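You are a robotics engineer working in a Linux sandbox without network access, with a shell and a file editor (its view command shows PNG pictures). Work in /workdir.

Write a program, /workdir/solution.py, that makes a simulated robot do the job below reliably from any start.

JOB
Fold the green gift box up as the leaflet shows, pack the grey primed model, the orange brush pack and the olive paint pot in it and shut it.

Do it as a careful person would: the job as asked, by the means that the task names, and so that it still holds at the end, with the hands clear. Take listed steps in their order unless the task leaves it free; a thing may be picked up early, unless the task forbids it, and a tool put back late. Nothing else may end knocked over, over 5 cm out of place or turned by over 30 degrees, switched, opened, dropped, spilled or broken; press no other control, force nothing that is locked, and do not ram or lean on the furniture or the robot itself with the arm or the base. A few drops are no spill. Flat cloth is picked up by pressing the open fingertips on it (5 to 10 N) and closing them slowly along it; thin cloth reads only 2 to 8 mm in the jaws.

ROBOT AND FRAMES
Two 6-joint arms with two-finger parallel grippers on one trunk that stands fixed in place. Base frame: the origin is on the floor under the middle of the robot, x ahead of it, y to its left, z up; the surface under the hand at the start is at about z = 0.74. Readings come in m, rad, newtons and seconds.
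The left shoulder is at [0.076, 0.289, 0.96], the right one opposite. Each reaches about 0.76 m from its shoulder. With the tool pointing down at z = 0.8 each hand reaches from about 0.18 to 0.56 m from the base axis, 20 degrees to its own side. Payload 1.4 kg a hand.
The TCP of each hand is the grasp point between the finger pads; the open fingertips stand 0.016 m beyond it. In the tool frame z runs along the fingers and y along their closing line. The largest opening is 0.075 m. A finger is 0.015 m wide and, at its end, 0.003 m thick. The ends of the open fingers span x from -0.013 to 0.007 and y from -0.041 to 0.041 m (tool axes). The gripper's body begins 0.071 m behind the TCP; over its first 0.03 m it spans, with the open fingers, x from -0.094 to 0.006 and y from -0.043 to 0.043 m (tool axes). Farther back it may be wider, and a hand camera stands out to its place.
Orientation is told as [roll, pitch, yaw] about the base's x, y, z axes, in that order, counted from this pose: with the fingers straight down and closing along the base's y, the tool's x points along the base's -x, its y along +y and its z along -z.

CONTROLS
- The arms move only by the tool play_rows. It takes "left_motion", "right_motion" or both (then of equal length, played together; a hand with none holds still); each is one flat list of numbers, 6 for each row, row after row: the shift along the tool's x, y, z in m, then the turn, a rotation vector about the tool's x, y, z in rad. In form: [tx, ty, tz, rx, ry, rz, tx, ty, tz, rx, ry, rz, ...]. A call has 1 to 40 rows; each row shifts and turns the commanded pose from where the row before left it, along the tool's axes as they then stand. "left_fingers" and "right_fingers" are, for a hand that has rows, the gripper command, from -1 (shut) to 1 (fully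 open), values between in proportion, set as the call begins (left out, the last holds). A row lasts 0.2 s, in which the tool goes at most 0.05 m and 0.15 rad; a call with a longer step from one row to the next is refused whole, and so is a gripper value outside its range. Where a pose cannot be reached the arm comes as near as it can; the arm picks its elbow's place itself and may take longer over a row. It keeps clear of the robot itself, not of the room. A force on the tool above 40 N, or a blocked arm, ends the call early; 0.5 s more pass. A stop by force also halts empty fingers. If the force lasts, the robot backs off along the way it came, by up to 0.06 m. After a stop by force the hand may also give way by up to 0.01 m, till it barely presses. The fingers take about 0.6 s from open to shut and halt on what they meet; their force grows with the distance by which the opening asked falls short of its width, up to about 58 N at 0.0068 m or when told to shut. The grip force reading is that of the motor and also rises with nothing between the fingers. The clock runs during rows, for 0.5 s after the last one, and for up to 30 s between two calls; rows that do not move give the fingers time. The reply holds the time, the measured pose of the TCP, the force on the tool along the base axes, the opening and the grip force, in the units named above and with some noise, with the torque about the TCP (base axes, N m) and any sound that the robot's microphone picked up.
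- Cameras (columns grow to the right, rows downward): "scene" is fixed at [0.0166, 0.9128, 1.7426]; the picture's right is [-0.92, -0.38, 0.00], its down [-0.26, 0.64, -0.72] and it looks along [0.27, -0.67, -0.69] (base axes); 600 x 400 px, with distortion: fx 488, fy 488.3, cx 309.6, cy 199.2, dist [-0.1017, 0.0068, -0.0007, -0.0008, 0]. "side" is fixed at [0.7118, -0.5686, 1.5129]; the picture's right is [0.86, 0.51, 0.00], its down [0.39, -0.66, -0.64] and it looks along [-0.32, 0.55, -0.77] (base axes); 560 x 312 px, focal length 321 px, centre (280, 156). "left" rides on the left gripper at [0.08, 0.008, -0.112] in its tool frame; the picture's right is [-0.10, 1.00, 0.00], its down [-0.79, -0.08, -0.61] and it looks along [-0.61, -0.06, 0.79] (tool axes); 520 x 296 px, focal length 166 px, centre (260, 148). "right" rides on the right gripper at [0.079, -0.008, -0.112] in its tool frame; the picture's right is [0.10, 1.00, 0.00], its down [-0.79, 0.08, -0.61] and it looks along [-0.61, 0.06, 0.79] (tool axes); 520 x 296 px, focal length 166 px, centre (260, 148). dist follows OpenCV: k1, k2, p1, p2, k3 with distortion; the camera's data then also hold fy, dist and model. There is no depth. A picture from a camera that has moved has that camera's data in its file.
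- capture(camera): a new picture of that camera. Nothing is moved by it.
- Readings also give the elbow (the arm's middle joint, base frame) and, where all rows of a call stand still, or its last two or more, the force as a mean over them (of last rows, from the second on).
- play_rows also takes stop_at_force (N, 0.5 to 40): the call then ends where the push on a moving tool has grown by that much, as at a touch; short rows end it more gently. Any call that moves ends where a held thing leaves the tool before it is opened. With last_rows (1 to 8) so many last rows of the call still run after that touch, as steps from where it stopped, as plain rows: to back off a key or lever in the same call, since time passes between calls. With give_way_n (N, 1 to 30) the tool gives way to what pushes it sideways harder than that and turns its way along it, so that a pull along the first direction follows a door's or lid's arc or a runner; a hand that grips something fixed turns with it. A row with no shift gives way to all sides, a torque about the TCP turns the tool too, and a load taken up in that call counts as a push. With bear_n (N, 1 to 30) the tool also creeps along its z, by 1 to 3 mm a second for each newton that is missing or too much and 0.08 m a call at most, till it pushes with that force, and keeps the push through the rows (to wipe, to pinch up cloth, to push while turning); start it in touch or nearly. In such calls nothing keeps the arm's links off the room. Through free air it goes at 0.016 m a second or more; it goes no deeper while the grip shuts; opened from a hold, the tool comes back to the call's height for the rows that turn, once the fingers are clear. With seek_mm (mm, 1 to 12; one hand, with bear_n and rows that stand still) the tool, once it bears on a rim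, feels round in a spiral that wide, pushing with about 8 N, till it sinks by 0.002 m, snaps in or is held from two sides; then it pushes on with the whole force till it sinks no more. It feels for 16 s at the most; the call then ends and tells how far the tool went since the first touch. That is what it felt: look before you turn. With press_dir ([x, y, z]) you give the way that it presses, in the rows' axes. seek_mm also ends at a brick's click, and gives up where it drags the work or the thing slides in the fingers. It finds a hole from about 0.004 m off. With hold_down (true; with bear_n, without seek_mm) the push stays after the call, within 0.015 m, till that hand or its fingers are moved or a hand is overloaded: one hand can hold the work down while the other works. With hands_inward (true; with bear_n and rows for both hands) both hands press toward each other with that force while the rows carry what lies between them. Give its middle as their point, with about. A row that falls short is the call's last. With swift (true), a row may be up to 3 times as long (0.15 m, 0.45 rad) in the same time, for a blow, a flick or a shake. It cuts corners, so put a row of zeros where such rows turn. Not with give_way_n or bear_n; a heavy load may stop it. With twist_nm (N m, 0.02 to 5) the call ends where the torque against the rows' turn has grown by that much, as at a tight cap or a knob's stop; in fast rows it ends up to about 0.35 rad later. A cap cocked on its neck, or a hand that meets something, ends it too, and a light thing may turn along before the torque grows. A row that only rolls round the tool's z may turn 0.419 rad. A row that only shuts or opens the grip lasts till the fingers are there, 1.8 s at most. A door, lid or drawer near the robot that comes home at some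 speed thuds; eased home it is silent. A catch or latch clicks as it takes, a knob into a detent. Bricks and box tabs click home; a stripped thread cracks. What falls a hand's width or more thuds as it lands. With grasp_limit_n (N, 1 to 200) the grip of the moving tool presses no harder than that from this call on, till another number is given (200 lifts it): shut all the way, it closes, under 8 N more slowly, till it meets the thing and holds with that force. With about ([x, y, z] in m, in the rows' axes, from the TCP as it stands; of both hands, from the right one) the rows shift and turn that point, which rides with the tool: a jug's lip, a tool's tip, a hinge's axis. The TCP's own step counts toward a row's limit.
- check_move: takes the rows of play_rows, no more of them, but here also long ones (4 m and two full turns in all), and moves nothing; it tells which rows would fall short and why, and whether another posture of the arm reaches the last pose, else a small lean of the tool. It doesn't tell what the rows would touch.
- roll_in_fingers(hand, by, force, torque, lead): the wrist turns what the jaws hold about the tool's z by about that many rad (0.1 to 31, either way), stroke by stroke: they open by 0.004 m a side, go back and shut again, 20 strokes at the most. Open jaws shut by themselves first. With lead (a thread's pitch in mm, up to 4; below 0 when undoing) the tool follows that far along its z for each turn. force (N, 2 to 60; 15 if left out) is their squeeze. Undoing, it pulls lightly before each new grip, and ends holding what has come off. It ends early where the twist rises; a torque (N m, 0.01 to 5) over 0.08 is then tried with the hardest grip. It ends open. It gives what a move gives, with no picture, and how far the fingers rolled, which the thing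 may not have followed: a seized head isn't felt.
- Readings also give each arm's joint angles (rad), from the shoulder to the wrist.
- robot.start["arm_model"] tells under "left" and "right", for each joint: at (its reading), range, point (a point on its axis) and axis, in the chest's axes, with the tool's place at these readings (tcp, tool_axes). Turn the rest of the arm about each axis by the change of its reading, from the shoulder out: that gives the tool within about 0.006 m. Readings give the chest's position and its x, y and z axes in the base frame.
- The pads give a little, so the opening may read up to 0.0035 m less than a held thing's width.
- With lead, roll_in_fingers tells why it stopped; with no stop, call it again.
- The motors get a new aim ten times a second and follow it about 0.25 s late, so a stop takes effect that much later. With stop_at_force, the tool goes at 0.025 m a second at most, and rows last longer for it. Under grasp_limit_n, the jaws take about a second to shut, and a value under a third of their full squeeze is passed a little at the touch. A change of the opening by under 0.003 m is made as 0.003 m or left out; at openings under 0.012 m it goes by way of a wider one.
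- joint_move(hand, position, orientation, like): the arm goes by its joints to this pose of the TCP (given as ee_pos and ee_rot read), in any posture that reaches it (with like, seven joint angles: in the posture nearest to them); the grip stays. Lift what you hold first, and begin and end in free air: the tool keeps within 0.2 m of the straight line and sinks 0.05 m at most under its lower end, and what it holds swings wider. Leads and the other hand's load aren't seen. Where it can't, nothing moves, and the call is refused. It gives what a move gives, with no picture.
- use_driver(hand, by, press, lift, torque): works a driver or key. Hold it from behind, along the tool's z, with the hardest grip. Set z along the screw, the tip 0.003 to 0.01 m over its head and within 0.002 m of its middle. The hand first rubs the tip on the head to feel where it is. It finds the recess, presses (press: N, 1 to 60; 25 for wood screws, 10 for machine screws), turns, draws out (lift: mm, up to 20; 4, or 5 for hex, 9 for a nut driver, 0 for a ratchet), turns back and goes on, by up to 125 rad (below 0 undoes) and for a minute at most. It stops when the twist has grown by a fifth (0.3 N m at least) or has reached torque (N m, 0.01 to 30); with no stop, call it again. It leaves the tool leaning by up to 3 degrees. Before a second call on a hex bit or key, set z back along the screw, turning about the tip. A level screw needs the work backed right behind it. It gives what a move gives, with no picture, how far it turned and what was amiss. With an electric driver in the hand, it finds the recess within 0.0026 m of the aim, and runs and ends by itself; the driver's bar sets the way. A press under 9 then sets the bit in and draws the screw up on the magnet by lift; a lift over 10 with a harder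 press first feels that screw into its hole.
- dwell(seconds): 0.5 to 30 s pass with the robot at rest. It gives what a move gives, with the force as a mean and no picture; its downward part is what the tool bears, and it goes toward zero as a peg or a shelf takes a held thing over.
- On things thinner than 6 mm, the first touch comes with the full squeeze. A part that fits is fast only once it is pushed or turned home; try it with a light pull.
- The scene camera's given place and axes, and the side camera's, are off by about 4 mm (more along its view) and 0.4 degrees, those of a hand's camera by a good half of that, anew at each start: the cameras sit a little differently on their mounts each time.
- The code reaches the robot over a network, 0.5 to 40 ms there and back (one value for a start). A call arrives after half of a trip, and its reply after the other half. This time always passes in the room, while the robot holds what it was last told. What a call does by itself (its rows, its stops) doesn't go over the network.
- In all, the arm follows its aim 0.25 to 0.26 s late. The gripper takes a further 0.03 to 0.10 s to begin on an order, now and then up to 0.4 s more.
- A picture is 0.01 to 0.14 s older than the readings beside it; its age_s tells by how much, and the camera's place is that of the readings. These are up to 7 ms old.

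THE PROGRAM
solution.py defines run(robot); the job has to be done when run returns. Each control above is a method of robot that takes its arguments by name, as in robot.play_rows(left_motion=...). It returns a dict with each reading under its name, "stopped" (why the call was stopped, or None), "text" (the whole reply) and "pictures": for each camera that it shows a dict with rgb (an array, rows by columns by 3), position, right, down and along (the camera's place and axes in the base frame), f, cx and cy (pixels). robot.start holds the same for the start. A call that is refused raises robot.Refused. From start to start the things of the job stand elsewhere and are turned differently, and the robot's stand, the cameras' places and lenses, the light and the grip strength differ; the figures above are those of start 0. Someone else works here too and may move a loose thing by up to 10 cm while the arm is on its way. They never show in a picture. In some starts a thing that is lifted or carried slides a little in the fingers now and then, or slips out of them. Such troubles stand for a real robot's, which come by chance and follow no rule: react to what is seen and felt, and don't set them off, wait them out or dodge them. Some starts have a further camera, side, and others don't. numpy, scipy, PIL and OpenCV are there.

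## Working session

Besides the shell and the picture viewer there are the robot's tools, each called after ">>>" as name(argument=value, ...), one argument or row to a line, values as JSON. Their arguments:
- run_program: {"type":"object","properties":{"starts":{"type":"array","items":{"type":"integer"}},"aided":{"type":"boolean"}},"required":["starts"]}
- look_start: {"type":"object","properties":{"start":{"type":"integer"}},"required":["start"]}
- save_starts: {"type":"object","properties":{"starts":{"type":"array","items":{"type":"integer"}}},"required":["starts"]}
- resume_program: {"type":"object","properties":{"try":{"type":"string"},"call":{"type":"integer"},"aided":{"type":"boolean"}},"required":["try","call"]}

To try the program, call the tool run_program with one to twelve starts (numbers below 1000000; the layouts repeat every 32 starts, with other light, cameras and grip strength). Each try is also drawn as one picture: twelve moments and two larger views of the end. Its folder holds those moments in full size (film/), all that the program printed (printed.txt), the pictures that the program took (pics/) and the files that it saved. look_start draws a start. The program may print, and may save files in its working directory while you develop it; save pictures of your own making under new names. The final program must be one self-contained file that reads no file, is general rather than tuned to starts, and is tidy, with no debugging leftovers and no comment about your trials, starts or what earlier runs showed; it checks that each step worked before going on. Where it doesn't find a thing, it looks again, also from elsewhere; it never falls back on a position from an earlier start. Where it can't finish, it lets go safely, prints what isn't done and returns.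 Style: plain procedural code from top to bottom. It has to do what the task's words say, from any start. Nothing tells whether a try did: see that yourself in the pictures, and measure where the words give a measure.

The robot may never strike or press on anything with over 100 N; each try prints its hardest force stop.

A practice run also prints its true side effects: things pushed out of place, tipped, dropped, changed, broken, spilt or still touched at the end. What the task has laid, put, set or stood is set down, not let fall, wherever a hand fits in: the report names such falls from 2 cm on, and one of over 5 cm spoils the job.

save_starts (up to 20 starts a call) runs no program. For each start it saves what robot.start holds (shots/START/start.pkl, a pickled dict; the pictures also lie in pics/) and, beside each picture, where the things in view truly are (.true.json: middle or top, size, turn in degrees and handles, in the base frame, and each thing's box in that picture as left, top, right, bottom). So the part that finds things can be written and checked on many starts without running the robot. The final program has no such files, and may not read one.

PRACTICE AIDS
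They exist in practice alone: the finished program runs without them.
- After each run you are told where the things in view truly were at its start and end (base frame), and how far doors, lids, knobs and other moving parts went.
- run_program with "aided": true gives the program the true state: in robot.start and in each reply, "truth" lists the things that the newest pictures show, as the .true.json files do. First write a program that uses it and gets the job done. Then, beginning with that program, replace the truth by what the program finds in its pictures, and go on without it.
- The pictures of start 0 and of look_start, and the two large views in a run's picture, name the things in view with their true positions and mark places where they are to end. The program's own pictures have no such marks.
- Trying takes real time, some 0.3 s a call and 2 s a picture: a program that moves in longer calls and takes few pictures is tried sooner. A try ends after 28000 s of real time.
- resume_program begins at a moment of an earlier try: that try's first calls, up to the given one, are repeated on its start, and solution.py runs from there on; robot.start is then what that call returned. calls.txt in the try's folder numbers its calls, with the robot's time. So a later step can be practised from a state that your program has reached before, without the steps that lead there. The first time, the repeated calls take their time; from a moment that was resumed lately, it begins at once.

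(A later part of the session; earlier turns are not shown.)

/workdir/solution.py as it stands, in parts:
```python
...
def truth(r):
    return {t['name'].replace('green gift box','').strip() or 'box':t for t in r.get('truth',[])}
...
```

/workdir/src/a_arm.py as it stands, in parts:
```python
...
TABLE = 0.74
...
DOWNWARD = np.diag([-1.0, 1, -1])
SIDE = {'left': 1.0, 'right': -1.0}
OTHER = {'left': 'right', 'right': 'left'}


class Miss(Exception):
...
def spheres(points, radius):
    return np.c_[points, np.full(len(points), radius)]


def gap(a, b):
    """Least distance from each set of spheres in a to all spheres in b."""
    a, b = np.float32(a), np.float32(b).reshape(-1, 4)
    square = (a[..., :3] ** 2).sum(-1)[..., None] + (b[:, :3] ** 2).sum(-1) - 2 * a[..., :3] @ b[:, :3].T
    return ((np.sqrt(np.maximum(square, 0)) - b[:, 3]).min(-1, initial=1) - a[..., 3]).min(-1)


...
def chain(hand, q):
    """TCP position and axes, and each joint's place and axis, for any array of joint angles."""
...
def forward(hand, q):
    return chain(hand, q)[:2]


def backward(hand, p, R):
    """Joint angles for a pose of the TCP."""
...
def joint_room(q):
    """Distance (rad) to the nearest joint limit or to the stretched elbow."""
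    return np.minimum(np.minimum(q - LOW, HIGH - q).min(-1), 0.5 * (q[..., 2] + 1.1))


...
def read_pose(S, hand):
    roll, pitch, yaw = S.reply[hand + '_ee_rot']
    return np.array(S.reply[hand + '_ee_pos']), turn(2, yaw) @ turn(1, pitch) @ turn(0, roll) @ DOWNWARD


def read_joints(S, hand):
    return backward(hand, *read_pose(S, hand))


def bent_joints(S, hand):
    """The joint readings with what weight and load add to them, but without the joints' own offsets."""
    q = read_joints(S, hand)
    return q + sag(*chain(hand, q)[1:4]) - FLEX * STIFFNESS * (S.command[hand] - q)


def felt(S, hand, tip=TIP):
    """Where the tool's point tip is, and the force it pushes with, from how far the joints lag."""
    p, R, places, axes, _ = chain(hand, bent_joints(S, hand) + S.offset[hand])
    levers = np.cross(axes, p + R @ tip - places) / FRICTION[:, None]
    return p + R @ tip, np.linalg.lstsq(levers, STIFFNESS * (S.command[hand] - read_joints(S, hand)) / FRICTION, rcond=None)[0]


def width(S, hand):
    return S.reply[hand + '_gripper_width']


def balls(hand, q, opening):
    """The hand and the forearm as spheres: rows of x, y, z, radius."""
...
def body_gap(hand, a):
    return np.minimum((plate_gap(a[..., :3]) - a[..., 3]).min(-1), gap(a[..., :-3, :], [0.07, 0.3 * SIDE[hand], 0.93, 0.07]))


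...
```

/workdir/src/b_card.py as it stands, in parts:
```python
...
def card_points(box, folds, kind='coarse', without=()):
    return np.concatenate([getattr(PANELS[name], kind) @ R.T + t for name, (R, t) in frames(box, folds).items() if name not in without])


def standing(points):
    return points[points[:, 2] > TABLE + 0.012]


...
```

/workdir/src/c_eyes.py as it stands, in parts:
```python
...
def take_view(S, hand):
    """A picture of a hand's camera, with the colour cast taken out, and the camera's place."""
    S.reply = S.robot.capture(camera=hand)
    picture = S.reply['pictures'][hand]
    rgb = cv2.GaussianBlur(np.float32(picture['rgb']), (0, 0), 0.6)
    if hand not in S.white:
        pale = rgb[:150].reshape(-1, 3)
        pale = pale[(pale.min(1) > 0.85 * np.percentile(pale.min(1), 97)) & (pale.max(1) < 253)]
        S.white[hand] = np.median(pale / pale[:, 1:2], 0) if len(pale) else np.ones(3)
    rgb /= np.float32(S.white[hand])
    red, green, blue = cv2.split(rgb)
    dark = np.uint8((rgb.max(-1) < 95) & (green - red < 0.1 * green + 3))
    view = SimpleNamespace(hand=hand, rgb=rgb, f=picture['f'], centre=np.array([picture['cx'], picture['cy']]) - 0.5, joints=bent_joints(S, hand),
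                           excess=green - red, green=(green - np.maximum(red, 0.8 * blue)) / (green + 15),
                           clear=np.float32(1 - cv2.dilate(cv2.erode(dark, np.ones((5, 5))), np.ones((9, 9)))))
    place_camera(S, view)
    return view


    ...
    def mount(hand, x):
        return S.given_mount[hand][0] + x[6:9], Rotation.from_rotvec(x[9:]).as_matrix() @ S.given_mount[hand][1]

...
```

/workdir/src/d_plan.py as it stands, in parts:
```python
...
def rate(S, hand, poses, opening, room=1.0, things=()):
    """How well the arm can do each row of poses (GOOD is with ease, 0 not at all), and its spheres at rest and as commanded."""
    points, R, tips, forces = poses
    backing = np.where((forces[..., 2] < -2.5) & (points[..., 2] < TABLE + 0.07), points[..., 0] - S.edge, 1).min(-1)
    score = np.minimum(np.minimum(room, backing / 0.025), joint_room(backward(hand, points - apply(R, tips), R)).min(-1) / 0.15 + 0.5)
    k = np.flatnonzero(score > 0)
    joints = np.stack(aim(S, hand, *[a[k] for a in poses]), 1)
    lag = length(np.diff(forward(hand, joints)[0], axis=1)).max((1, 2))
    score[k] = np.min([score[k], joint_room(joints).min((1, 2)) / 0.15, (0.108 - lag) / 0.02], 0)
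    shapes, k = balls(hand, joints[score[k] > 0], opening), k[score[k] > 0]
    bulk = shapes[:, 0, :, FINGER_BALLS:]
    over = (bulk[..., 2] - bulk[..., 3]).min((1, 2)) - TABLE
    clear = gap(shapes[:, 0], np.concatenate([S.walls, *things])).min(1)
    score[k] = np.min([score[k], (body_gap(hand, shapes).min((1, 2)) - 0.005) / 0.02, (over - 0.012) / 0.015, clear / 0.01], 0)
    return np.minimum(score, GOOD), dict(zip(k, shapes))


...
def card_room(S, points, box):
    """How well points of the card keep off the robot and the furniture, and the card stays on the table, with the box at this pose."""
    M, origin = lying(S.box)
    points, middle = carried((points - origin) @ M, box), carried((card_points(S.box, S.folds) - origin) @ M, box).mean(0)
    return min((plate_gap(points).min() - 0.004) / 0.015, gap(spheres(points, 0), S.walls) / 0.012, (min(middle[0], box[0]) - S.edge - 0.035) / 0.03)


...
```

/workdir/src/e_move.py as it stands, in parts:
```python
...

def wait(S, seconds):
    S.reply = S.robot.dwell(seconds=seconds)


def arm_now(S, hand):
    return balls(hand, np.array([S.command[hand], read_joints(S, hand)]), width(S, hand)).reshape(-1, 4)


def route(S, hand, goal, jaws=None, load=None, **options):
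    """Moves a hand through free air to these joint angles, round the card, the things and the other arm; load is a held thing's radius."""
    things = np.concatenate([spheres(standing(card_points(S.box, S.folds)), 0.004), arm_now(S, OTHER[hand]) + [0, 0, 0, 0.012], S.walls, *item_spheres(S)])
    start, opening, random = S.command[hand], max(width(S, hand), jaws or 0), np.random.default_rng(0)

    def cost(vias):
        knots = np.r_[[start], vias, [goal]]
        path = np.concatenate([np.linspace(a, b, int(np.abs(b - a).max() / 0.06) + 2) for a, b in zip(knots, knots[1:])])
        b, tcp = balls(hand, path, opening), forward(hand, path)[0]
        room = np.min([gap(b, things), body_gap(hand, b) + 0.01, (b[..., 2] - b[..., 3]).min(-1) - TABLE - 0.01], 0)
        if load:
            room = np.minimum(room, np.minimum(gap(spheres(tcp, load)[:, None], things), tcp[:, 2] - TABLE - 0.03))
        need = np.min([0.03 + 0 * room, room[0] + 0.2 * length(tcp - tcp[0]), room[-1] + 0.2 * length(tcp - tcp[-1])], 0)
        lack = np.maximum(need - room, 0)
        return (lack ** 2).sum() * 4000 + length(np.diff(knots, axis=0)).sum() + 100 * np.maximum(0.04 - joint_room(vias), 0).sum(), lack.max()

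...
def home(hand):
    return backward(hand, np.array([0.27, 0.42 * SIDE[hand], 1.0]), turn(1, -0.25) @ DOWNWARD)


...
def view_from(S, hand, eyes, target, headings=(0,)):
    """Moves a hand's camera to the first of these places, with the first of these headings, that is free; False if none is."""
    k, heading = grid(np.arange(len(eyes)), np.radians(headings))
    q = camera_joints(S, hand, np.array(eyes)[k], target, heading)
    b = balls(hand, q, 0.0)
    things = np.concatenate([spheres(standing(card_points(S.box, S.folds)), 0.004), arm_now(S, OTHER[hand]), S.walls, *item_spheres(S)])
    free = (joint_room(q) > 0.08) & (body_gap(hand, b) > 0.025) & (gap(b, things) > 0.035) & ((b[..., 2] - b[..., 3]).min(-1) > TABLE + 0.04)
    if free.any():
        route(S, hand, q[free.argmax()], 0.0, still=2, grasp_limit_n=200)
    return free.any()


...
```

View /workdir/tmp/lay0.png

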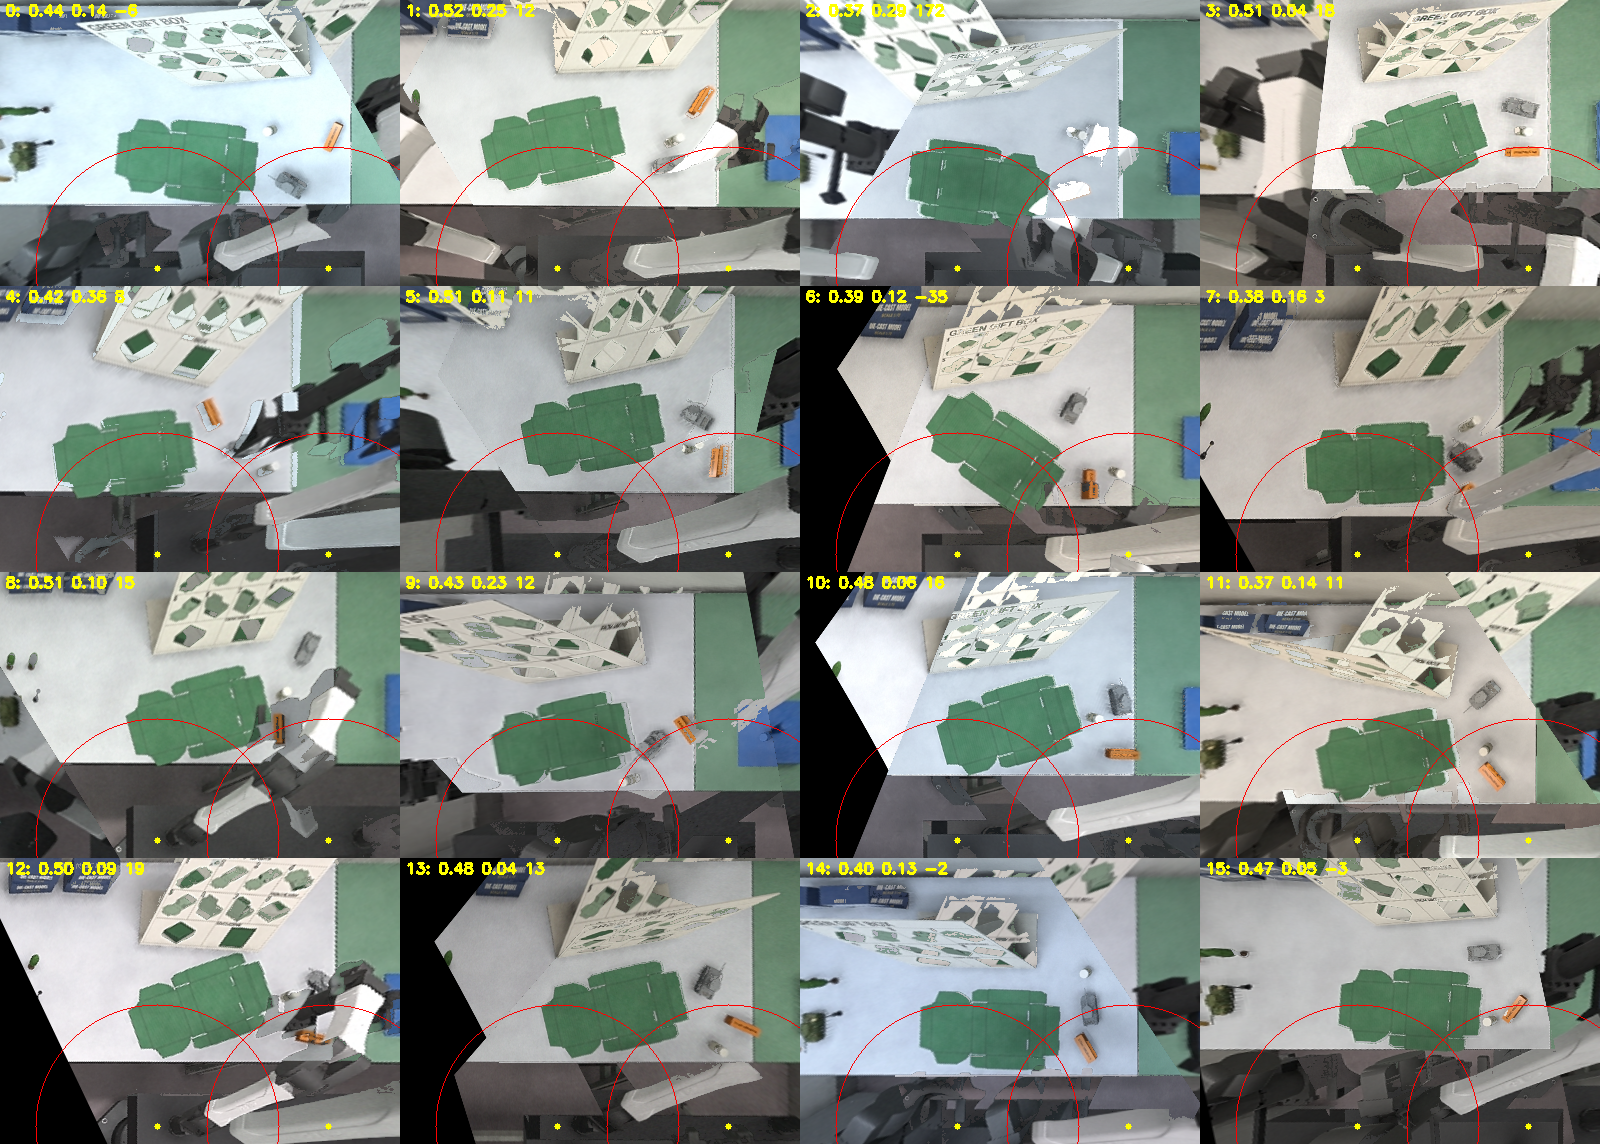

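```bash
cd /workdir; python3 - <<'E'
import re
s=open('src/d_plan.py').read()
s=s.replace("clear = gap(shapes[:, 0], np.concatenate([S.walls, *things])).min(1)","clear = np.minimum(wall_gap(S, shapes[:, 0]), gap(shapes[:, 0], np.concatenate([NOTHING, *things]))).min(1)")
s=s.replace("gap(spheres(points, 0), S.walls) / 0.012","wall_gap(S, spheres(points, 0)) / 0.012")
open('src/d_plan.py','w').write(s)
s=open('src/a_arm.py').read()
s=s.replace("OTHER = {'left': 'right', 'right': 'left'}\n","OTHER = {'left': 'right', 'right': 'left'}\nNOTHING = np.zeros((0, 4))\n")
open('src/a_arm.py','w').write(s)
s=open('src/e_move.py').read()
s=s.replace("""def route(S, hand, goal, jaws=None, load=None, **options):
    \"\"\"Moves a hand through free air to these joint angles, round the card, the things and the other arm; load is a held thing's radius.\"\"\"
    things = np.concatenate([spheres(standing(card_points(S.box, S.folds)), 0.004), arm_now(S, OTHER[hand]) + [0, 0, 0, 0.012], S.walls, *item_spheres(S)])
    start, opening, random = S.command[hand], max(width(S, hand), jaws or 0), np.random.default_rng(0)
""","""def obstacles(S, hand):
    return np.concatenate([spheres(standing(card_points(S.box, S.folds)), 0.004), arm_now(S, OTHER[hand]) + [0, 0, 0, 0.012], *item_spheres(S)])


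def air(S, hand, b, things):
    \"\"\"How much free air there is round a hand's spheres.\"\"\"
    return np.min([gap(b, things), wall_gap(S, b), body_gap(hand, b) + 0.01, (b[..., 2] - b[..., 3]).min(-1) - TABLE - 0.01], 0)


def route(S, hand, goal, jaws=None, load=None, **options):
    \"\"\"Moves a hand through free air to these joint angles, round the card, the things and the other arm; load is a held thing's radius.\"\"\"
    things, start, opening, random = obstacles(S, hand), S.command[hand], max(width(S, hand), jaws or 0), np.random.default_rng(0)
""")
s=s.replace("""        b, tcp = balls(hand, path, opening), forward(hand, path)[0]
        room = np.min([gap(b, things), body_gap(hand, b) + 0.01, (b[..., 2] - b[..., 3]).min(-1) - TABLE - 0.01], 0)
""","""        room, tcp = air(S, hand, balls(hand, path, opening), things), forward(hand, path)[0]
""")
s=s.replace("""    b = balls(hand, q, 0.0)
    things = np.concatenate([spheres(standing(card_points(S.box, S.folds)), 0.004), arm_now(S, OTHER[hand]), S.walls, *item_spheres(S)])
    free = (joint_room(q) > 0.08) & (body_gap(hand, b) > 0.025) & (gap(b, things) > 0.035) & ((b[..., 2] - b[..., 3]).min(-1) > TABLE + 0.04)
""","""    free = (joint_room(q) > 0.08) & (air(S, hand, balls(hand, q, 0.0), obstacles(S, hand)) > 0.03)
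""")
s=s.replace("""def wait(S, seconds):""","""def settle(S, hand, back=0.0):
    \"\"\"Makes the arm's command known again, by a move of its joints to where it stands, or to so far back along its fingers.\"\"\"
    p, R = read_pose(S, hand)
    yaw, pitch, roll = Rotation.from_matrix(R @ DOWNWARD).as_euler('ZYX')
    S.reply = S.robot.joint_move(hand=hand, position=(p - back * R[:, 2]).tolist(), orientation=[roll, pitch, yaw], like=S.reply[hand + '_joint angles'])
    S.command[hand] = backward(hand, p - back * R[:, 2], R)
    S.adrift.discard(hand)


def wait(S, seconds):""")
open('src/e_move.py','w').write(s)
E
cat > src/g_survey.py <<'E'
# ---------------------------------------------------------------- the room

def wall_gap(S, b):
    return (0.6 - b[..., 0] - b[..., 3]).min(-1)


def item_spheres(S):
    return []


def begin(robot):
    S = SimpleNamespace(robot=robot, reply=robot.start, white={}, offset={}, mount={}, command={}, adrift=set(), sounds='', creased=set(),
                        box=np.array([0.45, 0.15, 0]), folds={name: 0.0 for name in HINGES + ['roll']}, items={})
    for hand in SIDE:
        (p, R), picture = read_pose(S, hand), robot.start['pictures'][hand]
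        S.mount[hand] = (picture['position'] - p) @ R, R.T @ np.c_[picture['right'], picture['down'], picture['along']]
        S.offset[hand], S.command[hand] = np.zeros(6), read_joints(S, hand)
    S.given_mount = dict(S.mount)
    return S


def survey(S):
    views = [take_view(S, hand) for hand in SIDE]
    for hand in SIDE:
        settle(S, hand)
        route(S, hand, home(hand), 0.0)
    for hand, side in SIDE.items():
        for eye, target, heading in (((0.36, 0.33, 1.08), (0.45, 0.12), -80), ((0.26, 0.22, 1.1), (0.5, 0.05), -30), ((0.25, 0.1, 1.12), (0.6, 0.1), 0),
                                     ((0.36, 0.12, 1.08), (0.45, 0.25), 70), ((0.27, 0.33, 1.1), (0.45, 0.36), 10)):
            if view_from(S, hand, [np.multiply(eye, [1, side, 1])], np.array([target[0], side * target[1], TABLE]), [side * heading]):
                views.append(take_view(S, hand))
        route(S, hand, home(hand))
    return views
E
cat > dev/shim.py <<'E'


# ================= dev shim
import pickle, time, os, traceback
np.set_printoptions(precision=3, suppress=True, linewidth=200)
class Spy:
    def __init__(s, r): s.r = r; s.start = r.start; s.Refused = r.Refused; s.truth = {}; s.log = open('log.txt', 'a'); s.note(r.start); s.n = 0
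    def note(s, r):
        for t in r.get('truth', []):
            s.truth[t['name'].replace('green gift box', '').strip() or 'box'] = dict(t, time=r.get('time'))
    def __getattr__(s, n):
        def f(**k):
            r = getattr(s.r, n)(**k); s.note(r); s.n += 1
            for l in r.get('text', '').split('\n'):
                if l.strip() and not l.startswith(('time', 'left_', 'right_', 'chest', 'left joints', 'right joints', 'truth', 'taken')): print('  >>', n, r.get('time'), l[:200], file=s.log, flush=True)
            return r
        return f
def dump(S, name):
    pickle.dump({k: v for k, v in S.__dict__.items() if k not in ('robot', 'reply')}, open(name + '.pkl', 'wb'))
def load(robot, path):
    return SimpleNamespace(robot=robot, reply=robot.start, **pickle.load(open(path, 'rb')))
_take_view = take_view
def take_view(S, hand):
    view = _take_view(S, hand)
    os.makedirs('views', exist_ok=True)
    pickle.dump(dict(reply={k: v for k, v in S.reply.items() if k != 'text'}, hand=hand, command=dict(S.command), offset=dict(S.offset), mount=dict(S.mount), given=S.given_mount, box=S.box, folds=dict(S.folds),
                     creased=set(S.creased), truth=dict(S.robot.truth), white=dict(S.white)), open(f'views/{len(os.listdir("views")):03d}.pkl', 'wb'))
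    return view
E
cat > dev/r1.py <<'E'
def run(robot):
    S = begin(Spy(robot)); t=time.time()
    v = survey(S); print(len(v), S.reply['time'], round(time.time()-t))
E
cat > mk.sh <<'E'
cd /workdir; python3 - "$@" <<'P'
import glob,sys
s='\n\n'.join(open(f).read() for f in sorted(glob.glob('src/*.py')))
if len(sys.argv)>1: s+=open('dev/shim.py').read()+open(f'dev/{sys.argv[1]}.py').read()
open('solution.py','w').write(s); compile(s,'solution.py','exec')
P
E
chmod +x mk.sh; ./mk.sh r1; cat > tmp/fake.py <<'E'
import sys,pickle,os,time,numpy as np
os.makedirs('/workdir/tmp/dry',exist_ok=True); os.chdir('/workdir/tmp/dry')
g={}; exec(open('/workdir/solution.py').read(),g)
from scipy.spatial.transform import Rotation as Ro
class Fake:
    class Refused(Exception): pass
    def __init__(s,n):
        s.start=pickle.load(open(f'/workdir/shots/{n}/start.pkl','rb')); s.r=dict(s.start); s.r['truth']=[]; s.n=0
    def play_rows(s,**k):
        s.n+=1
        for h in ('left','right'):
            if h+'_motion' in k:
                p,R=g['read_pose'](g['SimpleNamespace'](reply=s.r),h)
                for row in np.reshape(k[h+'_motion'],(-1,6)):
                    assert np.linalg.norm(row[:3])<=0.05 and np.linalg.norm(row[3:])<=0.15
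                    p=p+R@row[:3]; R=R@Ro.from_rotvec(row[3:]).as_matrix()
                s.r[h+'_ee_pos']=p; s.r[h+'_ee_rot']=Ro.from_matrix(R@g['DOWNWARD']).as_euler('ZYX')[::-1]; n=len(k[h+'_motion'])//6
            if h+'_fingers' in k: s.r[h+'_gripper_width']=max(0.002,(k[h+'_fingers']+1)*0.0375)
        s.r['time']+=0.5+0.2*n; s.r['stopped']=None
        return dict(s.r)
    def capture(s,camera): return dict(s.r)
    def joint_move(s,**k): return dict(s.r)
    def dwell(s,**k): return dict(s.r)
g['run'](Fake(sys.argv[1]))
E
export OMP_NUM_THREADS=1 OPENBLAS_NUM_THREADS=1; time python3 tmp/fake.py 22
```

```text
12 37.199999999999996 1
real	0m1.742s
user	0m1.406s
sys	0m0.167s
```

>>> run_program(
  starts=[11,26,4,8],
  aided=true,
)

```text
start 11: the program crashed; ended at 0 s after 1 calls; force stops 0; side effects: none; picture: runs/086_start11/film.png
truly, at the start (base frame, m): green gift box middle [0.366, 0.139, 0.741], turned 11.0 degrees; grey primed model middle [0.558, -0.133, 0.757], turned -138.0 degrees; green gift box inside top [0.366, 0.14, 0.743], turned 11.0 degrees; orange brush pack middle [0.289, -0.173, 0.75], turned -138.0 degrees; olive paint pot middle [0.384, -0.155, 0.756], turned 176.0 degrees; green gift box left side middle [0.252, 0.116, 0.741], turned to 0.0 degrees (shut 90.0, open 0.0); green gift box front wall middle [0.386, 0.039, 0.741], turned to -0.0 degrees (shut 90.0, open 0.0); green gift box left front ear middle [0.272, 0.016, 0.741], turned to -0.0 degrees (shut 90.0, open 0.0); green gift box wall top middle [0.391, 0.012, 0.741], turned to -0.0 degrees (shut 90.0, open 0.0); green gift box back wall middle [0.347, 0.238, 0.741], turned to -0.0 degrees (shut 90.0, open 0.0); green gift box left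 back ear middle [0.233, 0.215, 0.741], turned to 0.0 degrees (shut 90.0, open 0.0); green gift box inner wall middle [0.397, -0.015, 0.741], turned to 0.0 degrees (shut 90.0, open 0.0); green gift box right side middle [0.48, 0.161, 0.741], turned to 0.0 degrees (shut 90.0, open 0.0); green gift box right front ear middle [0.5, 0.061, 0.741], turned to -0.0 degrees (shut 90.0, open 0.0); green gift box right back ear middle [0.461, 0.26, 0.741], turned to 0.0 degrees (shut 90.0, open 0.0); green gift box lid middle [0.328, 0.332, 0.741], turned to 0.0 degrees (shut 90.0, open 0.0)
truly, at the end (base frame, m): green gift box middle [0.366, 0.139, 0.741], turned 11.0 degrees; grey primed model middle [0.558, -0.133, 0.757], turned -138.0 degrees; green gift box inside top [0.366, 0.14, 0.743], turned 11.0 degrees; orange brush pack middle [0.289, -0.173, 0.75], turned -138.0 degrees; olive paint pot middle [0.384, -0.155, 0.756], turned 176.0 degrees; green gift box left side middle [0.252, 0.116, 0.741], turned to 0.0 degrees (shut 90.0, open 0.0); green gift box front wall middle [0.386, 0.039, 0.741], turned to -0.0 degrees (shut 90.0, open 0.0); green gift box left front ear middle [0.272, 0.016, 0.741], turned to -0.0 degrees (shut 90.0, open 0.0); green gift box wall top middle [0.391, 0.012, 0.741], turned to -0.0 degrees (shut 90.0, open 0.0); green gift box back wall middle [0.347, 0.238, 0.741], turned to -0.0 degrees (shut 90.0, open 0.0); green gift box left back ear middle [0.233, 0.215, 0.741], turned to 0.0 degrees (shut 90.0, open 0.0); green gift box inner wall middle [0.397, -0.015, 0.741], turned to 0.0 degrees (shut 90.0, open 0.0); green gift box right side middle [0.48, 0.161, 0.741], turned to 0.0 degrees (shut 90.0, open 0.0); green gift box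 right front ear middle [0.5, 0.061, 0.741], turned to -0.0 degrees (shut 90.0, open 0.0); green gift box right back ear middle [0.461, 0.26, 0.741], turned to 0.0 degrees (shut 90.0, open 0.0); green gift box lid middle [0.328, 0.332, 0.741], turned to 0.0 degrees (shut 90.0, open 0.0)
truly, parts that move: green gift box left side turns from 90 (shut) to 0 (open) degrees: 0 at the start, 0 to 0 on the way, 0 at the end; green gift box front wall turns from 90 (shut) to 0 (open) degrees: -0 at the start, -0 to -0 on the way, -0 at the end; green gift box left front ear turns from 90 (shut) to 0 (open) degrees: -0 at the start, -0 to -0 on the way, -0 at the end; green gift box wall top turns from 90 (shut) to 0 (open) degrees: -0 at the start, -0 to -0 on the way, -0 at the end; green gift box back wall turns from 90 (shut) to 0 (open) degrees: -0 at the start, -0 to -0 on the way, -0 at the end; green gift box left back ear turns from 90 (shut) to 0 (open) degrees: 0 at the start, 0 to 0 on the way, 0 at the end; green gift box inner wall turns from 90 (shut) to 0 (open) degrees: 0 at the start, 0 to 0 on the way, 0 at the end; green gift box right side turns from 90 (shut) to 0 (open) degrees: 0 at the start, 0 to 0 on the way, 0 at the end
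Traceback (most recent call last):
  File "solution.py", line 1019, in run
    v = survey(S); print(len(v), S.reply['time'], round(time.time()-t))
  File "solution.py", line 978, in survey
    views = [take_view(S, hand) for hand in SIDE]
             ~~~~~~~~~^^^^^^^^^
  File "solution.py", line 1012, in take_view
    view = _take_view(S, hand)
  File "solution.py", line 359, in take_view
    view = SimpleNamespace(hand=hand, rgb=rgb, f=picture['f'], centre=np.array([picture['cx'], picture['cy']]) - 0.5, joints=bent_joints(S, hand),
                                                                                                                             ~~~~~~~~~~~^^^^^^^^^
  File "solution.py", line 184, in bent_joints
    q = read_joints(S, hand)
  File "solution.py", line 179, in read_joints
    return backward(hand, *read_pose(S, hand))
                           ~~~~~~~~~^^^^^^^^^
  File "solution.py", line 174, in read_pose
    roll, pitch, yaw = S.reply[hand + '_ee_rot']
                       ~~~~~~~^^^^^^^^^^^^^^^^^^
KeyError: 'left_ee_rot'

start 26: the program crashed; ended at 0 s after 1 calls; force stops 0; side effects: none; picture: runs/086_start26/film.png
truly, at the start (base frame, m): green gift box middle [0.43, 0.246, 0.741], turned 150.0 degrees; grey primed model middle [0.523, -0.116, 0.757], turned 60.0 degrees; green gift box inside top [0.429, 0.244, 0.743], turned 150.0 degrees; orange brush pack middle [0.353, -0.215, 0.75], turned -54.0 degrees; olive paint pot middle [0.37, -0.118, 0.756], turned 54.0 degrees; green gift box back wall middle [0.378, 0.158, 0.741], turned to -0.0 degrees (shut 90.0, open 0.0); green gift box right back ear middle [0.279, 0.218, 0.741], turned to 0.0 degrees (shut 90.0, open 0.0); green gift box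 lid middle [0.33, 0.076, 0.741], turned to 0.0 degrees (shut 90.0, open 0.0); green gift box right side middle [0.33, 0.304, 0.741], turned to 0.0 degrees (shut 90.0, open 0.0); green gift box right lid wing middle [0.237, 0.126, 0.741], turned to 0.0 degrees (shut 90.0, open 0.0); green gift box lid flap middle [0.283, -0.003, 0.741], turned to 0.0 degrees (shut 90.0, open 0.0); green gift box left back ear middle [0.479, 0.1, 0.741], turned to 0.0 degrees (shut 90.0, open 0.0); green gift box left side middle [0.53, 0.187, 0.741], turned to 0.0 degrees (shut 90.0, open 0.0); green gift box left lid wing middle [0.419, 0.019, 0.741], turned to 0.0 degrees (shut 90.0, open 0.0); green gift box front wall middle [0.481, 0.333, 0.741], turned to -0.0 degrees (shut 90.0, open 0.0); green gift box right front ear middle [0.382, 0.393, 0.741], turned to -0.0 degrees (shut 90.0, open 0.0)
truly, at the end (base frame, m): green gift box middle [0.43, 0.246, 0.741], turned 150.0 degrees; grey primed model middle [0.523, -0.116, 0.757], turned 60.0 degrees; green gift box inside top [0.429, 0.244, 0.743], turned 150.0 degrees; orange brush pack middle [0.353, -0.215, 0.75], turned -54.0 degrees; olive paint pot middle [0.37, -0.118, 0.756], turned 54.0 degrees; green gift box back wall middle [0.378, 0.158, 0.741], turned to -0.0 degrees (shut 90.0, open 0.0); green gift box right back ear middle [0.279, 0.218, 0.741], turned to 0.0 degrees (shut 90.0, open 0.0); green gift box lid middle [0.33, 0.076, 0.741], turned to 0.0 degrees (shut 90.0, open 0.0); green gift box right side middle [0.33, 0.304, 0.741], turned to 0.0 degrees (shut 90.0, open 0.0); green gift box right lid wing middle [0.237, 0.126, 0.741], turned to 0.0 degrees (shut 90.0, open 0.0); green gift box lid flap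 middle [0.283, -0.003, 0.741], turned to 0.0 degrees (shut 90.0, open 0.0); green gift box left back ear middle [0.479, 0.1, 0.741], turned to 0.0 degrees (shut 90.0, open 0.0); green gift box left side middle [0.53, 0.187, 0.741], turned to 0.0 degrees (shut 90.0, open 0.0); green gift box left lid wing middle [0.419, 0.019, 0.741], turned to 0.0 degrees (shut 90.0, open 0.0); green gift box front wall middle [0.481, 0.333, 0.741], turned to -0.0 degrees (shut 90.0, open 0.0); green gift box right front ear middle [0.382, 0.393, 0.741], turned to -0.0 degrees (shut 90.0, open 0.0)
truly, parts that move: green gift box back wall turns from 90 (shut) to 0 (open) degrees: -0 at the start, -0 to -0 on the way, -0 at the end; green gift box right back ear turns from 90 (shut) to 0 (open) degrees: 0 at the start, 0 to 0 on the way, 0 at the end; green gift box lid turns from 90 (shut) to 0 (open) degrees: 0 at the start, 0 to 0 on the way, 0 at the end; green gift box right side turns from 90 (shut) to 0 (open) degrees: 0 at the start, 0 to 0 on the way, 0 at the end; green gift box right lid wing turns from 90 (shut) to 0 (open) degrees: 0 at the start, 0 to 0 on the way, 0 at the end; green gift box lid flap turns from 90 (shut) to 0 (open) degrees: 0 at the start, 0 to 0 on the way, 0 at the end; green gift box left back ear turns from 90 (shut) to 0 (open) degrees: 0 at the start, 0 to 0 on the way, 0 at the end; green gift box left side turns from 90 (shut) to 0 (open) degrees: 0 at the start, 0 to 0 on the way, 0 at the end
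Traceback (most recent call last):
  File "solution.py", line 1019, in run
    v = survey(S); print(len(v), S.reply['time'], round(time.time()-t))
  File "solution.py", line 978, in survey
    views = [take_view(S, hand) for hand in SIDE]
             ~~~~~~~~~^^^^^^^^^
  File "solution.py", line 1012, in take_view
    view = _take_view(S, hand)
  File "solution.py", line 359, in take_view
    view = SimpleNamespace(hand=hand, rgb=rgb, f=picture['f'], centre=np.array([picture['cx'], picture['cy']]) - 0.5, joints=bent_joints(S, hand),
                                                                                                                             ~~~~~~~~~~~^^^^^^^^^
  File "solution.py", line 184, in bent_joints
    q = read_joints(S, hand)
  File "solution.py", line 179, in read_joints
    return backward(hand, *read_pose(S, hand))
                           ~~~~~~~~~^^^^^^^^^
  File "solution.py", line 174, in read_pose
    roll, pitch, yaw = S.reply[hand + '_ee_rot']
                       ~~~~~~~^^^^^^^^^^^^^^^^^^
KeyError: 'left_ee_rot'

start 4: the program crashed; ended at 0 s after 1 calls; force stops 0; side effects: none; picture: runs/086_start4/film.png
truly, at the start (base frame, m): green gift box middle [0.422, 0.357, 0.741], turned 8.0 degrees; grey primed model middle [0.43, 0.028, 0.757], turned 180.0 degrees; green gift box inside top [0.422, 0.358, 0.743], turned 8.0 degrees; orange brush pack middle [0.55, 0.131, 0.75], turned -157.0 degrees; olive paint pot middle [0.358, -0.064, 0.756], turned 136.0 degrees; green gift box left side middle [0.307, 0.341, 0.741], turned to 0.0 degrees (shut 90.0, open 0.0); green gift box left front ear middle [0.32, 0.24, 0.741], turned to -0.0 degrees (shut 90.0, open 0.0); green gift box left back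 ear middle [0.293, 0.441, 0.741], turned to 0.0 degrees (shut 90.0, open 0.0); green gift box front wall middle [0.435, 0.256, 0.741], turned to -0.0 degrees (shut 90.0, open 0.0); green gift box wall top middle [0.439, 0.229, 0.741], turned to -0.0 degrees (shut 90.0, open 0.0); green gift box inner wall middle [0.443, 0.201, 0.741], turned to -0.0 degrees (shut 90.0, open 0.0); green gift box back wall middle [0.408, 0.457, 0.741], turned to -0.0 degrees (shut 90.0, open 0.0); green gift box left lid wing middle [0.29, 0.541, 0.741], turned to 0.0 degrees (shut 90.0, open 0.0); green gift box right side middle [0.537, 0.372, 0.741], turned to 0.0 degrees (shut 90.0, open 0.0); green gift box right front ear middle [0.55, 0.27, 0.741], turned to -0.0 degrees (shut 90.0, open 0.0); green gift box lid middle [0.396, 0.552, 0.741], turned to 0.0 degrees (shut 90.0, open 0.0)
truly, at the end (base frame, m): green gift box middle [0.422, 0.357, 0.741], turned 8.0 degrees; grey primed model middle [0.43, 0.028, 0.757], turned 180.0 degrees; green gift box inside top [0.422, 0.358, 0.743], turned 8.0 degrees; orange brush pack middle [0.55, 0.131, 0.75], turned -157.0 degrees; olive paint pot middle [0.358, -0.064, 0.756], turned 136.0 degrees; green gift box left side middle [0.307, 0.341, 0.741], turned to 0.0 degrees (shut 90.0, open 0.0); green gift box left front ear middle [0.32, 0.24, 0.741], turned to -0.0 degrees (shut 90.0, open 0.0); green gift box left back ear middle [0.293, 0.441, 0.741], turned to 0.0 degrees (shut 90.0, open 0.0); green gift box front wall middle [0.435, 0.256, 0.741], turned to -0.0 degrees (shut 90.0, open 0.0); green gift box wall top middle [0.439, 0.229, 0.741], turned to -0.0 degrees (shut 90.0, open 0.0); green gift box inner wall middle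 [0.443, 0.201, 0.741], turned to -0.0 degrees (shut 90.0, open 0.0); green gift box back wall middle [0.408, 0.457, 0.741], turned to -0.0 degrees (shut 90.0, open 0.0); green gift box left lid wing middle [0.29, 0.541, 0.741], turned to 0.0 degrees (shut 90.0, open 0.0); green gift box right side middle [0.537, 0.372, 0.741], turned to 0.0 degrees (shut 90.0, open 0.0); green gift box right front ear middle [0.55, 0.27, 0.741], turned to -0.0 degrees (shut 90.0, open 0.0); green gift box lid middle [0.396, 0.552, 0.741], turned to 0.0 degrees (shut 90.0, open 0.0)
truly, parts that move: green gift box left side turns from 90 (shut) to 0 (open) degrees: 0 at the start, 0 to 0 on the way, 0 at the end; green gift box left front ear turns from 90 (shut) to 0 (open) degrees: -0 at the start, -0 to -0 on the way, -0 at the end; green gift box left back ear turns from 90 (shut) to 0 (open) degrees: 0 at the start, 0 to 0 on the way, 0 at the end; green gift box front wall turns from 90 (shut) to 0 (open) degrees: -0 at the start, -0 to -0 on the way, -0 at the end; green gift box wall top turns from 90 (shut) to 0 (open) degrees: -0 at the start, -0 to -0 on the way, -0 at the end; green gift box inner wall turns from 90 (shut) to 0 (open) degrees: -0 at the start, -0 to -0 on the way, -0 at the end; green gift box back wall turns from 90 (shut) to 0 (open) degrees: -0 at the start, -0 to -0 on the way, -0 at the end; green gift box left lid wing turns from 90 (shut) to 0 (open) degrees: 0 at the start, 0 to 0 on the way, 0 at the end
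Traceback (most recent call last):
  File "solution.py", line 1019, in run
    v = survey(S); print(len(v), S.reply['time'], round(time.time()-t))
  File "solution.py", line 978, in survey
    views = [take_view(S, hand) for hand in SIDE]
             ~~~~~~~~~^^^^^^^^^
  File "solution.py", line 1012, in take_view
    view = _take_view(S, hand)
  File "solution.py", line 359, in take_view
    view = SimpleNamespace(hand=hand, rgb=rgb, f=picture['f'], centre=np.array([picture['cx'], picture['cy']]) - 0.5, joints=bent_joints(S, hand),
                                                                                                                             ~~~~~~~~~~~^^^^^^^^^
  File "solution.py", line 184, in bent_joints
    q = read_joints(S, hand)
  File "solution.py", line 179, in read_joints
    return backward(hand, *read_pose(S, hand))
                           ~~~~~~~~~^^^^^^^^^
  File "solution.py", line 174, in read_pose
    roll, pitch, yaw = S.reply[hand + '_ee_rot']
                       ~~~~~~~^^^^^^^^^^^^^^^^^^
KeyError: 'left_ee_rot'

start 8: the program crashed; ended at 0 s after 1 calls; force stops 0; side effects: none; picture: runs/086_start8/film.png
truly, at the start (base frame, m): green gift box middle [0.514, 0.098, 0.741], turned 15.0 degrees; grey primed model middle [0.717, -0.205, 0.757], turned -115.0 degrees; green gift box inside top [0.514, 0.099, 0.743], turned 15.0 degrees; orange brush pack middle [0.448, -0.133, 0.75], turned 1.0 degrees; olive paint pot middle [0.573, -0.126, 0.756], turned -100.0 degrees; green gift box left side middle [0.402, 0.067, 0.741], turned to 0.0 degrees (shut 90.0, open 0.0); green gift box left back ear middle [0.376, 0.164, 0.741], turned to 0.0 degrees (shut 90.0, open 0.0); green gift box left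 front ear middle [0.429, -0.032, 0.741], turned to -0.0 degrees (shut 90.0, open 0.0); green gift box left lid wing middle [0.359, 0.263, 0.741], turned to 0.0 degrees (shut 90.0, open 0.0); green gift box back wall middle [0.487, 0.195, 0.741], turned to -0.0 degrees (shut 90.0, open 0.0); blue box lid middle [0.536, -0.595, 0.757], turned -90.0 degrees; green gift box front wall middle [0.541, 0.0, 0.741], turned to -0.0 degrees (shut 90.0, open 0.0); green gift box lid middle [0.462, 0.288, 0.741], turned to 0.0 degrees (shut 90.0, open 0.0); green gift box wall top middle [0.548, -0.027, 0.741], turned to -0.0 degrees (shut 90.0, open 0.0); green gift box inner wall middle [0.555, -0.053, 0.741], turned to 0.0 degrees (shut 90.0, open 0.0); green gift box right side middle [0.626, 0.128, 0.741], turned to 0.0 degrees (shut 90.0, open 0.0)
truly, at the end (base frame, m): green gift box middle [0.514, 0.098, 0.741], turned 15.0 degrees; grey primed model middle [0.717, -0.205, 0.757], turned -115.0 degrees; green gift box inside top [0.514, 0.099, 0.743], turned 15.0 degrees; orange brush pack middle [0.448, -0.133, 0.75], turned 1.0 degrees; olive paint pot middle [0.573, -0.126, 0.756], turned -100.0 degrees; green gift box left side middle [0.402, 0.067, 0.741], turned to 0.0 degrees (shut 90.0, open 0.0); green gift box left back ear middle [0.376, 0.164, 0.741], turned to 0.0 degrees (shut 90.0, open 0.0); green gift box left front ear middle [0.429, -0.032, 0.741], turned to -0.0 degrees (shut 90.0, open 0.0); green gift box left lid wing middle [0.359, 0.263, 0.741], turned to 0.0 degrees (shut 90.0, open 0.0); green gift box back wall middle [0.487, 0.195, 0.741], turned to -0.0 degrees (shut 90.0, open 0.0); blue box lid middle [0.536, -0.595, 0.757], turned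 -90.0 degrees; green gift box front wall middle [0.541, 0.0, 0.741], turned to -0.0 degrees (shut 90.0, open 0.0); green gift box lid middle [0.462, 0.288, 0.741], turned to 0.0 degrees (shut 90.0, open 0.0); green gift box wall top middle [0.548, -0.027, 0.741], turned to -0.0 degrees (shut 90.0, open 0.0); green gift box inner wall middle [0.555, -0.053, 0.741], turned to 0.0 degrees (shut 90.0, open 0.0); green gift box right side middle [0.626, 0.128, 0.741], turned to 0.0 degrees (shut 90.0, open 0.0)
truly, parts that move: green gift box left side turns from 90 (shut) to 0 (open) degrees: 0 at the start, 0 to 0 on the way, 0 at the end; green gift box left back ear turns from 90 (shut) to 0 (open) degrees: 0 at the start, 0 to 0 on the way, 0 at the end; green gift box left front ear turns from 90 (shut) to 0 (open) degrees: -0 at the start, -0 to -0 on the way, -0 at the end; green gift box left lid wing turns from 90 (shut) to 0 (open) degrees: 0 at the start, 0 to 0 on the way, 0 at the end; green gift box back wall turns from 90 (shut) to 0 (open) degrees: -0 at the start, -0 to -0 on the way, -0 at the end; green gift box front wall turns from 90 (shut) to 0 (open) degrees: -0 at the start, -0 to -0 on the way, -0 at the end; green gift box lid turns from 90 (shut) to 0 (open) degrees: 0 at the start, 0 to 0 on the way, 0 at the end; green gift box wall top turns from 90 (shut) to 0 (open) degrees: -0 at the start, -0 to -0 on the way, -0 at the end
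Traceback (most recent call last):
  File "solution.py", line 1019, in run
    v = survey(S); print(len(v), S.reply['time'], round(time.time()-t))
  File "solution.py", line 978, in survey
    views = [take_view(S, hand) for hand in SIDE]
             ~~~~~~~~~^^^^^^^^^
  File "solution.py", line 1012, in take_view
    view = _take_view(S, hand)
  File "solution.py", line 359, in take_view
    view = SimpleNamespace(hand=hand, rgb=rgb, f=picture['f'], centre=np.array([picture['cx'], picture['cy']]) - 0.5, joints=bent_joints(S, hand),
                                                                                                                             ~~~~~~~~~~~^^^^^^^^^
  File "solution.py", line 184, in bent_joints
    q = read_joints(S, hand)
  File "solution.py", line 179, in read_joints
    return backward(hand, *read_pose(S, hand))
                           ~~~~~~~~~^^^^^^^^^
  File "solution.py", line 174, in read_pose
    roll, pitch, yaw = S.reply[hand + '_ee_rot']
                       ~~~~~~~^^^^^^^^^^^^^^^^^^
KeyError: 'left_ee_rot'
```

```bash
cd /workdir; ls -d runs/08[6-9]* runs/09*; cat runs/08[6-9]*/log.txt | head; ls -la --time-style=full-iso runs/08[6-9]*/views/0{00,11}.pkl | cut -c30-
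```

```text
runs/086_start11
runs/086_start26
runs/086_start4
runs/086_start8ls: cannot access 'runs/09*': No such file or directory
ls: cannot access 'runs/08[6-9]*/views/000.pkl': No such file or directory
ls: cannot access 'runs/08[6-9]*/views/011.pkl': No such file or directory
```

```bash
cd /workdir; python3 - <<'E'
import pickle,glob
for f in glob.glob('runs/00[2-5]*/*.pkl'):
    d=pickle.load(open(f,'rb'))
    log=d if isinstance(d,list) else d.get('log',[])
    seen=set()
    for e in log:
        r=e[1]; k=tuple(r)
        if k not in seen: seen.add(k); print(f,k,repr(r.get('text'))[:200] if 'pictures' in r and r['pictures'] else '')
    if log: break
E
```

```text
runs/003_start0/log.pkl ('stopped', 'text', 'time', 'left_ee_pos', 'left_ee_rot', 'left_contact_force', 'left_wrist_torque', 'left_gripper_width', 'left_grasp_force', 'left_joint angles', 'left_elbow', 'right_ee_pos', 'right_ee_rot', 'right_contact_force', 'right_wrist_torque', 'right_gripper_width', 'right_grasp_force', 'right_joint angles', 'right_elbow', "left joints allow a turn about the tool's z of", 'chest position', 'chest axes', 'truth', 'pictures') 
runs/003_start0/log.pkl ('stopped', 'text', 'time', 'left_ee_pos', 'left_ee_rot', 'left_contact_force', 'left_mean force', 'left_wrist_torque', 'left_gripper_width', 'left_grasp_force', 'left_joint angles', 'left_elbow', 'right_ee_pos', 'right_ee_rot', 'right_contact_force', 'right_mean force', 'right_wrist_torque', 'right_gripper_width', 'right_grasp_force', 'right_joint angles', 'right_elbow', "left joints allow a turn about the tool's z of", 'chest position', 'chest axes', 'truth', 'pictures') 
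runs/003_start0/log.pkl ('stopped', 'text', 'time', 'left_ee_pos', 'left_ee_rot', 'left_contact_force', 'left_wrist_torque', 'left_gripper_width', 'left_grasp_force', 'left_joint angles', 'left_elbow', 'left hand out of reach, approached as far as the arm can', 'right_ee_pos', 'right_ee_rot', 'right_contact_force', 'right_wrist_torque', 'right_gripper_width', 'right_grasp_force', 'right_joint angles', 'right_elbow', "left joints allow a turn about the tool's z of", 'chest position', 'chest axes', 'truth', 'pictures') 
runs/003_start0/log.pkl ('stopped', 'text', 'taken', 'truth', 'pictures') 'taken'
```

```bash
cd /workdir; python3 - <<'E'
s=open('src/a_arm.py').read()
s=s.replace('''def bent_joints(S, hand):
    """The joint readings with what weight and load add to them, but without the joints' own offsets."""
    q = read_joints(S, hand)
''','''def bent_joints(S, hand, q):
    """The joint readings q with what weight and load add to them, but without the joints' own offsets."""
''')
s=s.replace("chain(hand, bent_joints(S, hand) + S.offset[hand])","chain(hand, bent_joints(S, hand, read_joints(S, hand)) + S.offset[hand])")
open('src/a_arm.py','w').write(s)
s=open('src/c_eyes.py').read()
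s=s.replace("""    S.reply = S.robot.capture(camera=hand)
    picture = S.reply['pictures'][hand]
""","""    picture, (shift, axes) = S.robot.capture(camera=hand)['pictures'][hand], S.given_mount[hand]
    R = np.c_[picture['right'], picture['down'], picture['along']] @ axes.T
    joints = bent_joints(S, hand, backward(hand, picture['position'] - R @ shift, R))
""")
s=s.replace("joints=bent_joints(S, hand),","joints=joints,")
open('src/c_eyes.py','w').write(s)
s=open('dev/shim.py').read()
s=s.replace("r = getattr(s.r, n)(**k); s.note(r); s.n += 1","r = getattr(s.r, n)(**k); s.note(r); s.n += 1; s.last = r")
s=s.replace("reply={k: v for k, v in S.reply.items() if k != 'text'}","reply={k: v for k, v in S.reply.items() if k not in ('text', 'pictures', 'truth')}, shot=S.robot.last")
open('dev/shim.py','w').write(s)
s=open('tmp/fake.py').read()
s=s.replace("def capture(s,camera): return dict(s.r)","def capture(s,camera): return dict(stopped=None,text='taken',truth=[],pictures=s.start['pictures'])")
open('tmp/fake.py','w').write(s)
E
./mk.sh r1; python3 tmp/fake.py 22
```

```text
12 37.199999999999996 1
```

>>> run_program(
  starts=[11],
  aided=true,
)

```text
start 11: the program ran to its end; ended at 41 s after 28 calls; force stops 0; side effects: none; picture: runs/087_start11/film.png
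truly, at the start (base frame, m): green gift box middle [0.366, 0.139, 0.741], turned 11.0 degrees; grey primed model middle [0.558, -0.133, 0.757], turned -138.0 degrees; green gift box inside top [0.366, 0.14, 0.743], turned 11.0 degrees; orange brush pack middle [0.289, -0.173, 0.75], turned -138.0 degrees; olive paint pot middle [0.384, -0.155, 0.756], turned 176.0 degrees; green gift box left side middle [0.252, 0.116, 0.741], turned to 0.0 degrees (shut 90.0, open 0.0); green gift box front wall middle [0.386, 0.039, 0.741], turned to -0.0 degrees (shut 90.0, open 0.0); green gift box left front ear middle [0.272, 0.016, 0.741], turned to -0.0 degrees (shut 90.0, open 0.0); green gift box wall top middle [0.391, 0.012, 0.741], turned to -0.0 degrees (shut 90.0, open 0.0); green gift box back wall middle [0.347, 0.238, 0.741], turned to -0.0 degrees (shut 90.0, open 0.0); green gift box left back ear middle [0.233, 0.215, 0.741], turned to 0.0 degrees (shut 90.0, open 0.0); green gift box inner wall middle [0.397, -0.015, 0.741], turned to 0.0 degrees (shut 90.0, open 0.0); green gift box right side middle [0.48, 0.161, 0.741], turned to 0.0 degrees (shut 90.0, open 0.0); green gift box right front ear middle [0.5, 0.061, 0.741], turned to -0.0 degrees (shut 90.0, open 0.0); green gift box right back ear middle [0.461, 0.26, 0.741], turned to 0.0 degrees (shut 90.0, open 0.0); green gift box lid middle [0.328, 0.332, 0.741], turned to 0.0 degrees (shut 90.0, open 0.0)
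truly, at the end (base frame, m): green gift box middle [0.366, 0.139, 0.741], turned 11.0 degrees; grey primed model middle [0.558, -0.133, 0.757], turned -138.0 degrees; green gift box inside top [0.366, 0.14, 0.743], turned 11.0 degrees; orange brush pack middle [0.289, -0.173, 0.75], turned -138.0 degrees; olive paint pot middle [0.384, -0.155, 0.756], turned 176.0 degrees; green gift box lid flap middle [0.311, 0.422, 0.741], turned to 0.0 degrees (shut 90.0, open 0.0); green gift box lid middle [0.328, 0.332, 0.741], turned to 0.0 degrees (shut 90.0, open 0.0); green gift box left lid wing middle [0.224, 0.315, 0.741], turned to 0.0 degrees (shut 90.0, open 0.0); green gift box right lid wing middle [0.431, 0.356, 0.741], turned to 0.0 degrees (shut 90.0, open 0.0); green gift box back wall middle [0.347, 0.238, 0.741], turned to -0.0 degrees (shut 90.0, open 0.0); blue box lid middle [0.386, -0.595, 0.757], turned -90.0 degrees; green gift box left back ear middle [0.233, 0.215, 0.741], turned to 0.0 degrees (shut 90.0, open 0.0); green gift box right back ear middle [0.461, 0.26, 0.741], turned to 0.0 degrees (shut 90.0, open 0.0); green gift box left side middle [0.252, 0.116, 0.741], turned to 0.0 degrees (shut 90.0, open 0.0); green gift box right side middle [0.48, 0.161, 0.741], turned to 0.0 degrees (shut 90.0, open 0.0)
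truly, parts that move: green gift box left side turns from 90 (shut) to 0 (open) degrees: 0 at the start, 0 to 0 on the way, 0 at the end; green gift box front wall turns from 90 (shut) to 0 (open) degrees: -0 at the start, -0 to -0 on the way, -0 at the end; green gift box left front ear turns from 90 (shut) to 0 (open) degrees: -0 at the start, -0 to -0 on the way, -0 at the end; green gift box wall top turns from 90 (shut) to 0 (open) degrees: -0 at the start, -0 to -0 on the way, -0 at the end; green gift box back wall turns from 90 (shut) to 0 (open) degrees: -0 at the start, -0 to -0 on the way, -0 at the end; green gift box left back ear turns from 90 (shut) to 0 (open) degrees: 0 at the start, 0 to 0 on the way, 0 at the end; green gift box inner wall turns from 90 (shut) to 0 (open) degrees: 0 at the start, 0 to 0 on the way, 0 at the end; green gift box right side turns from 90 (shut) to 0 (open) degrees: 0 at the start, 0 to 0 on the way, 0 at the end
12 40.7 28
```

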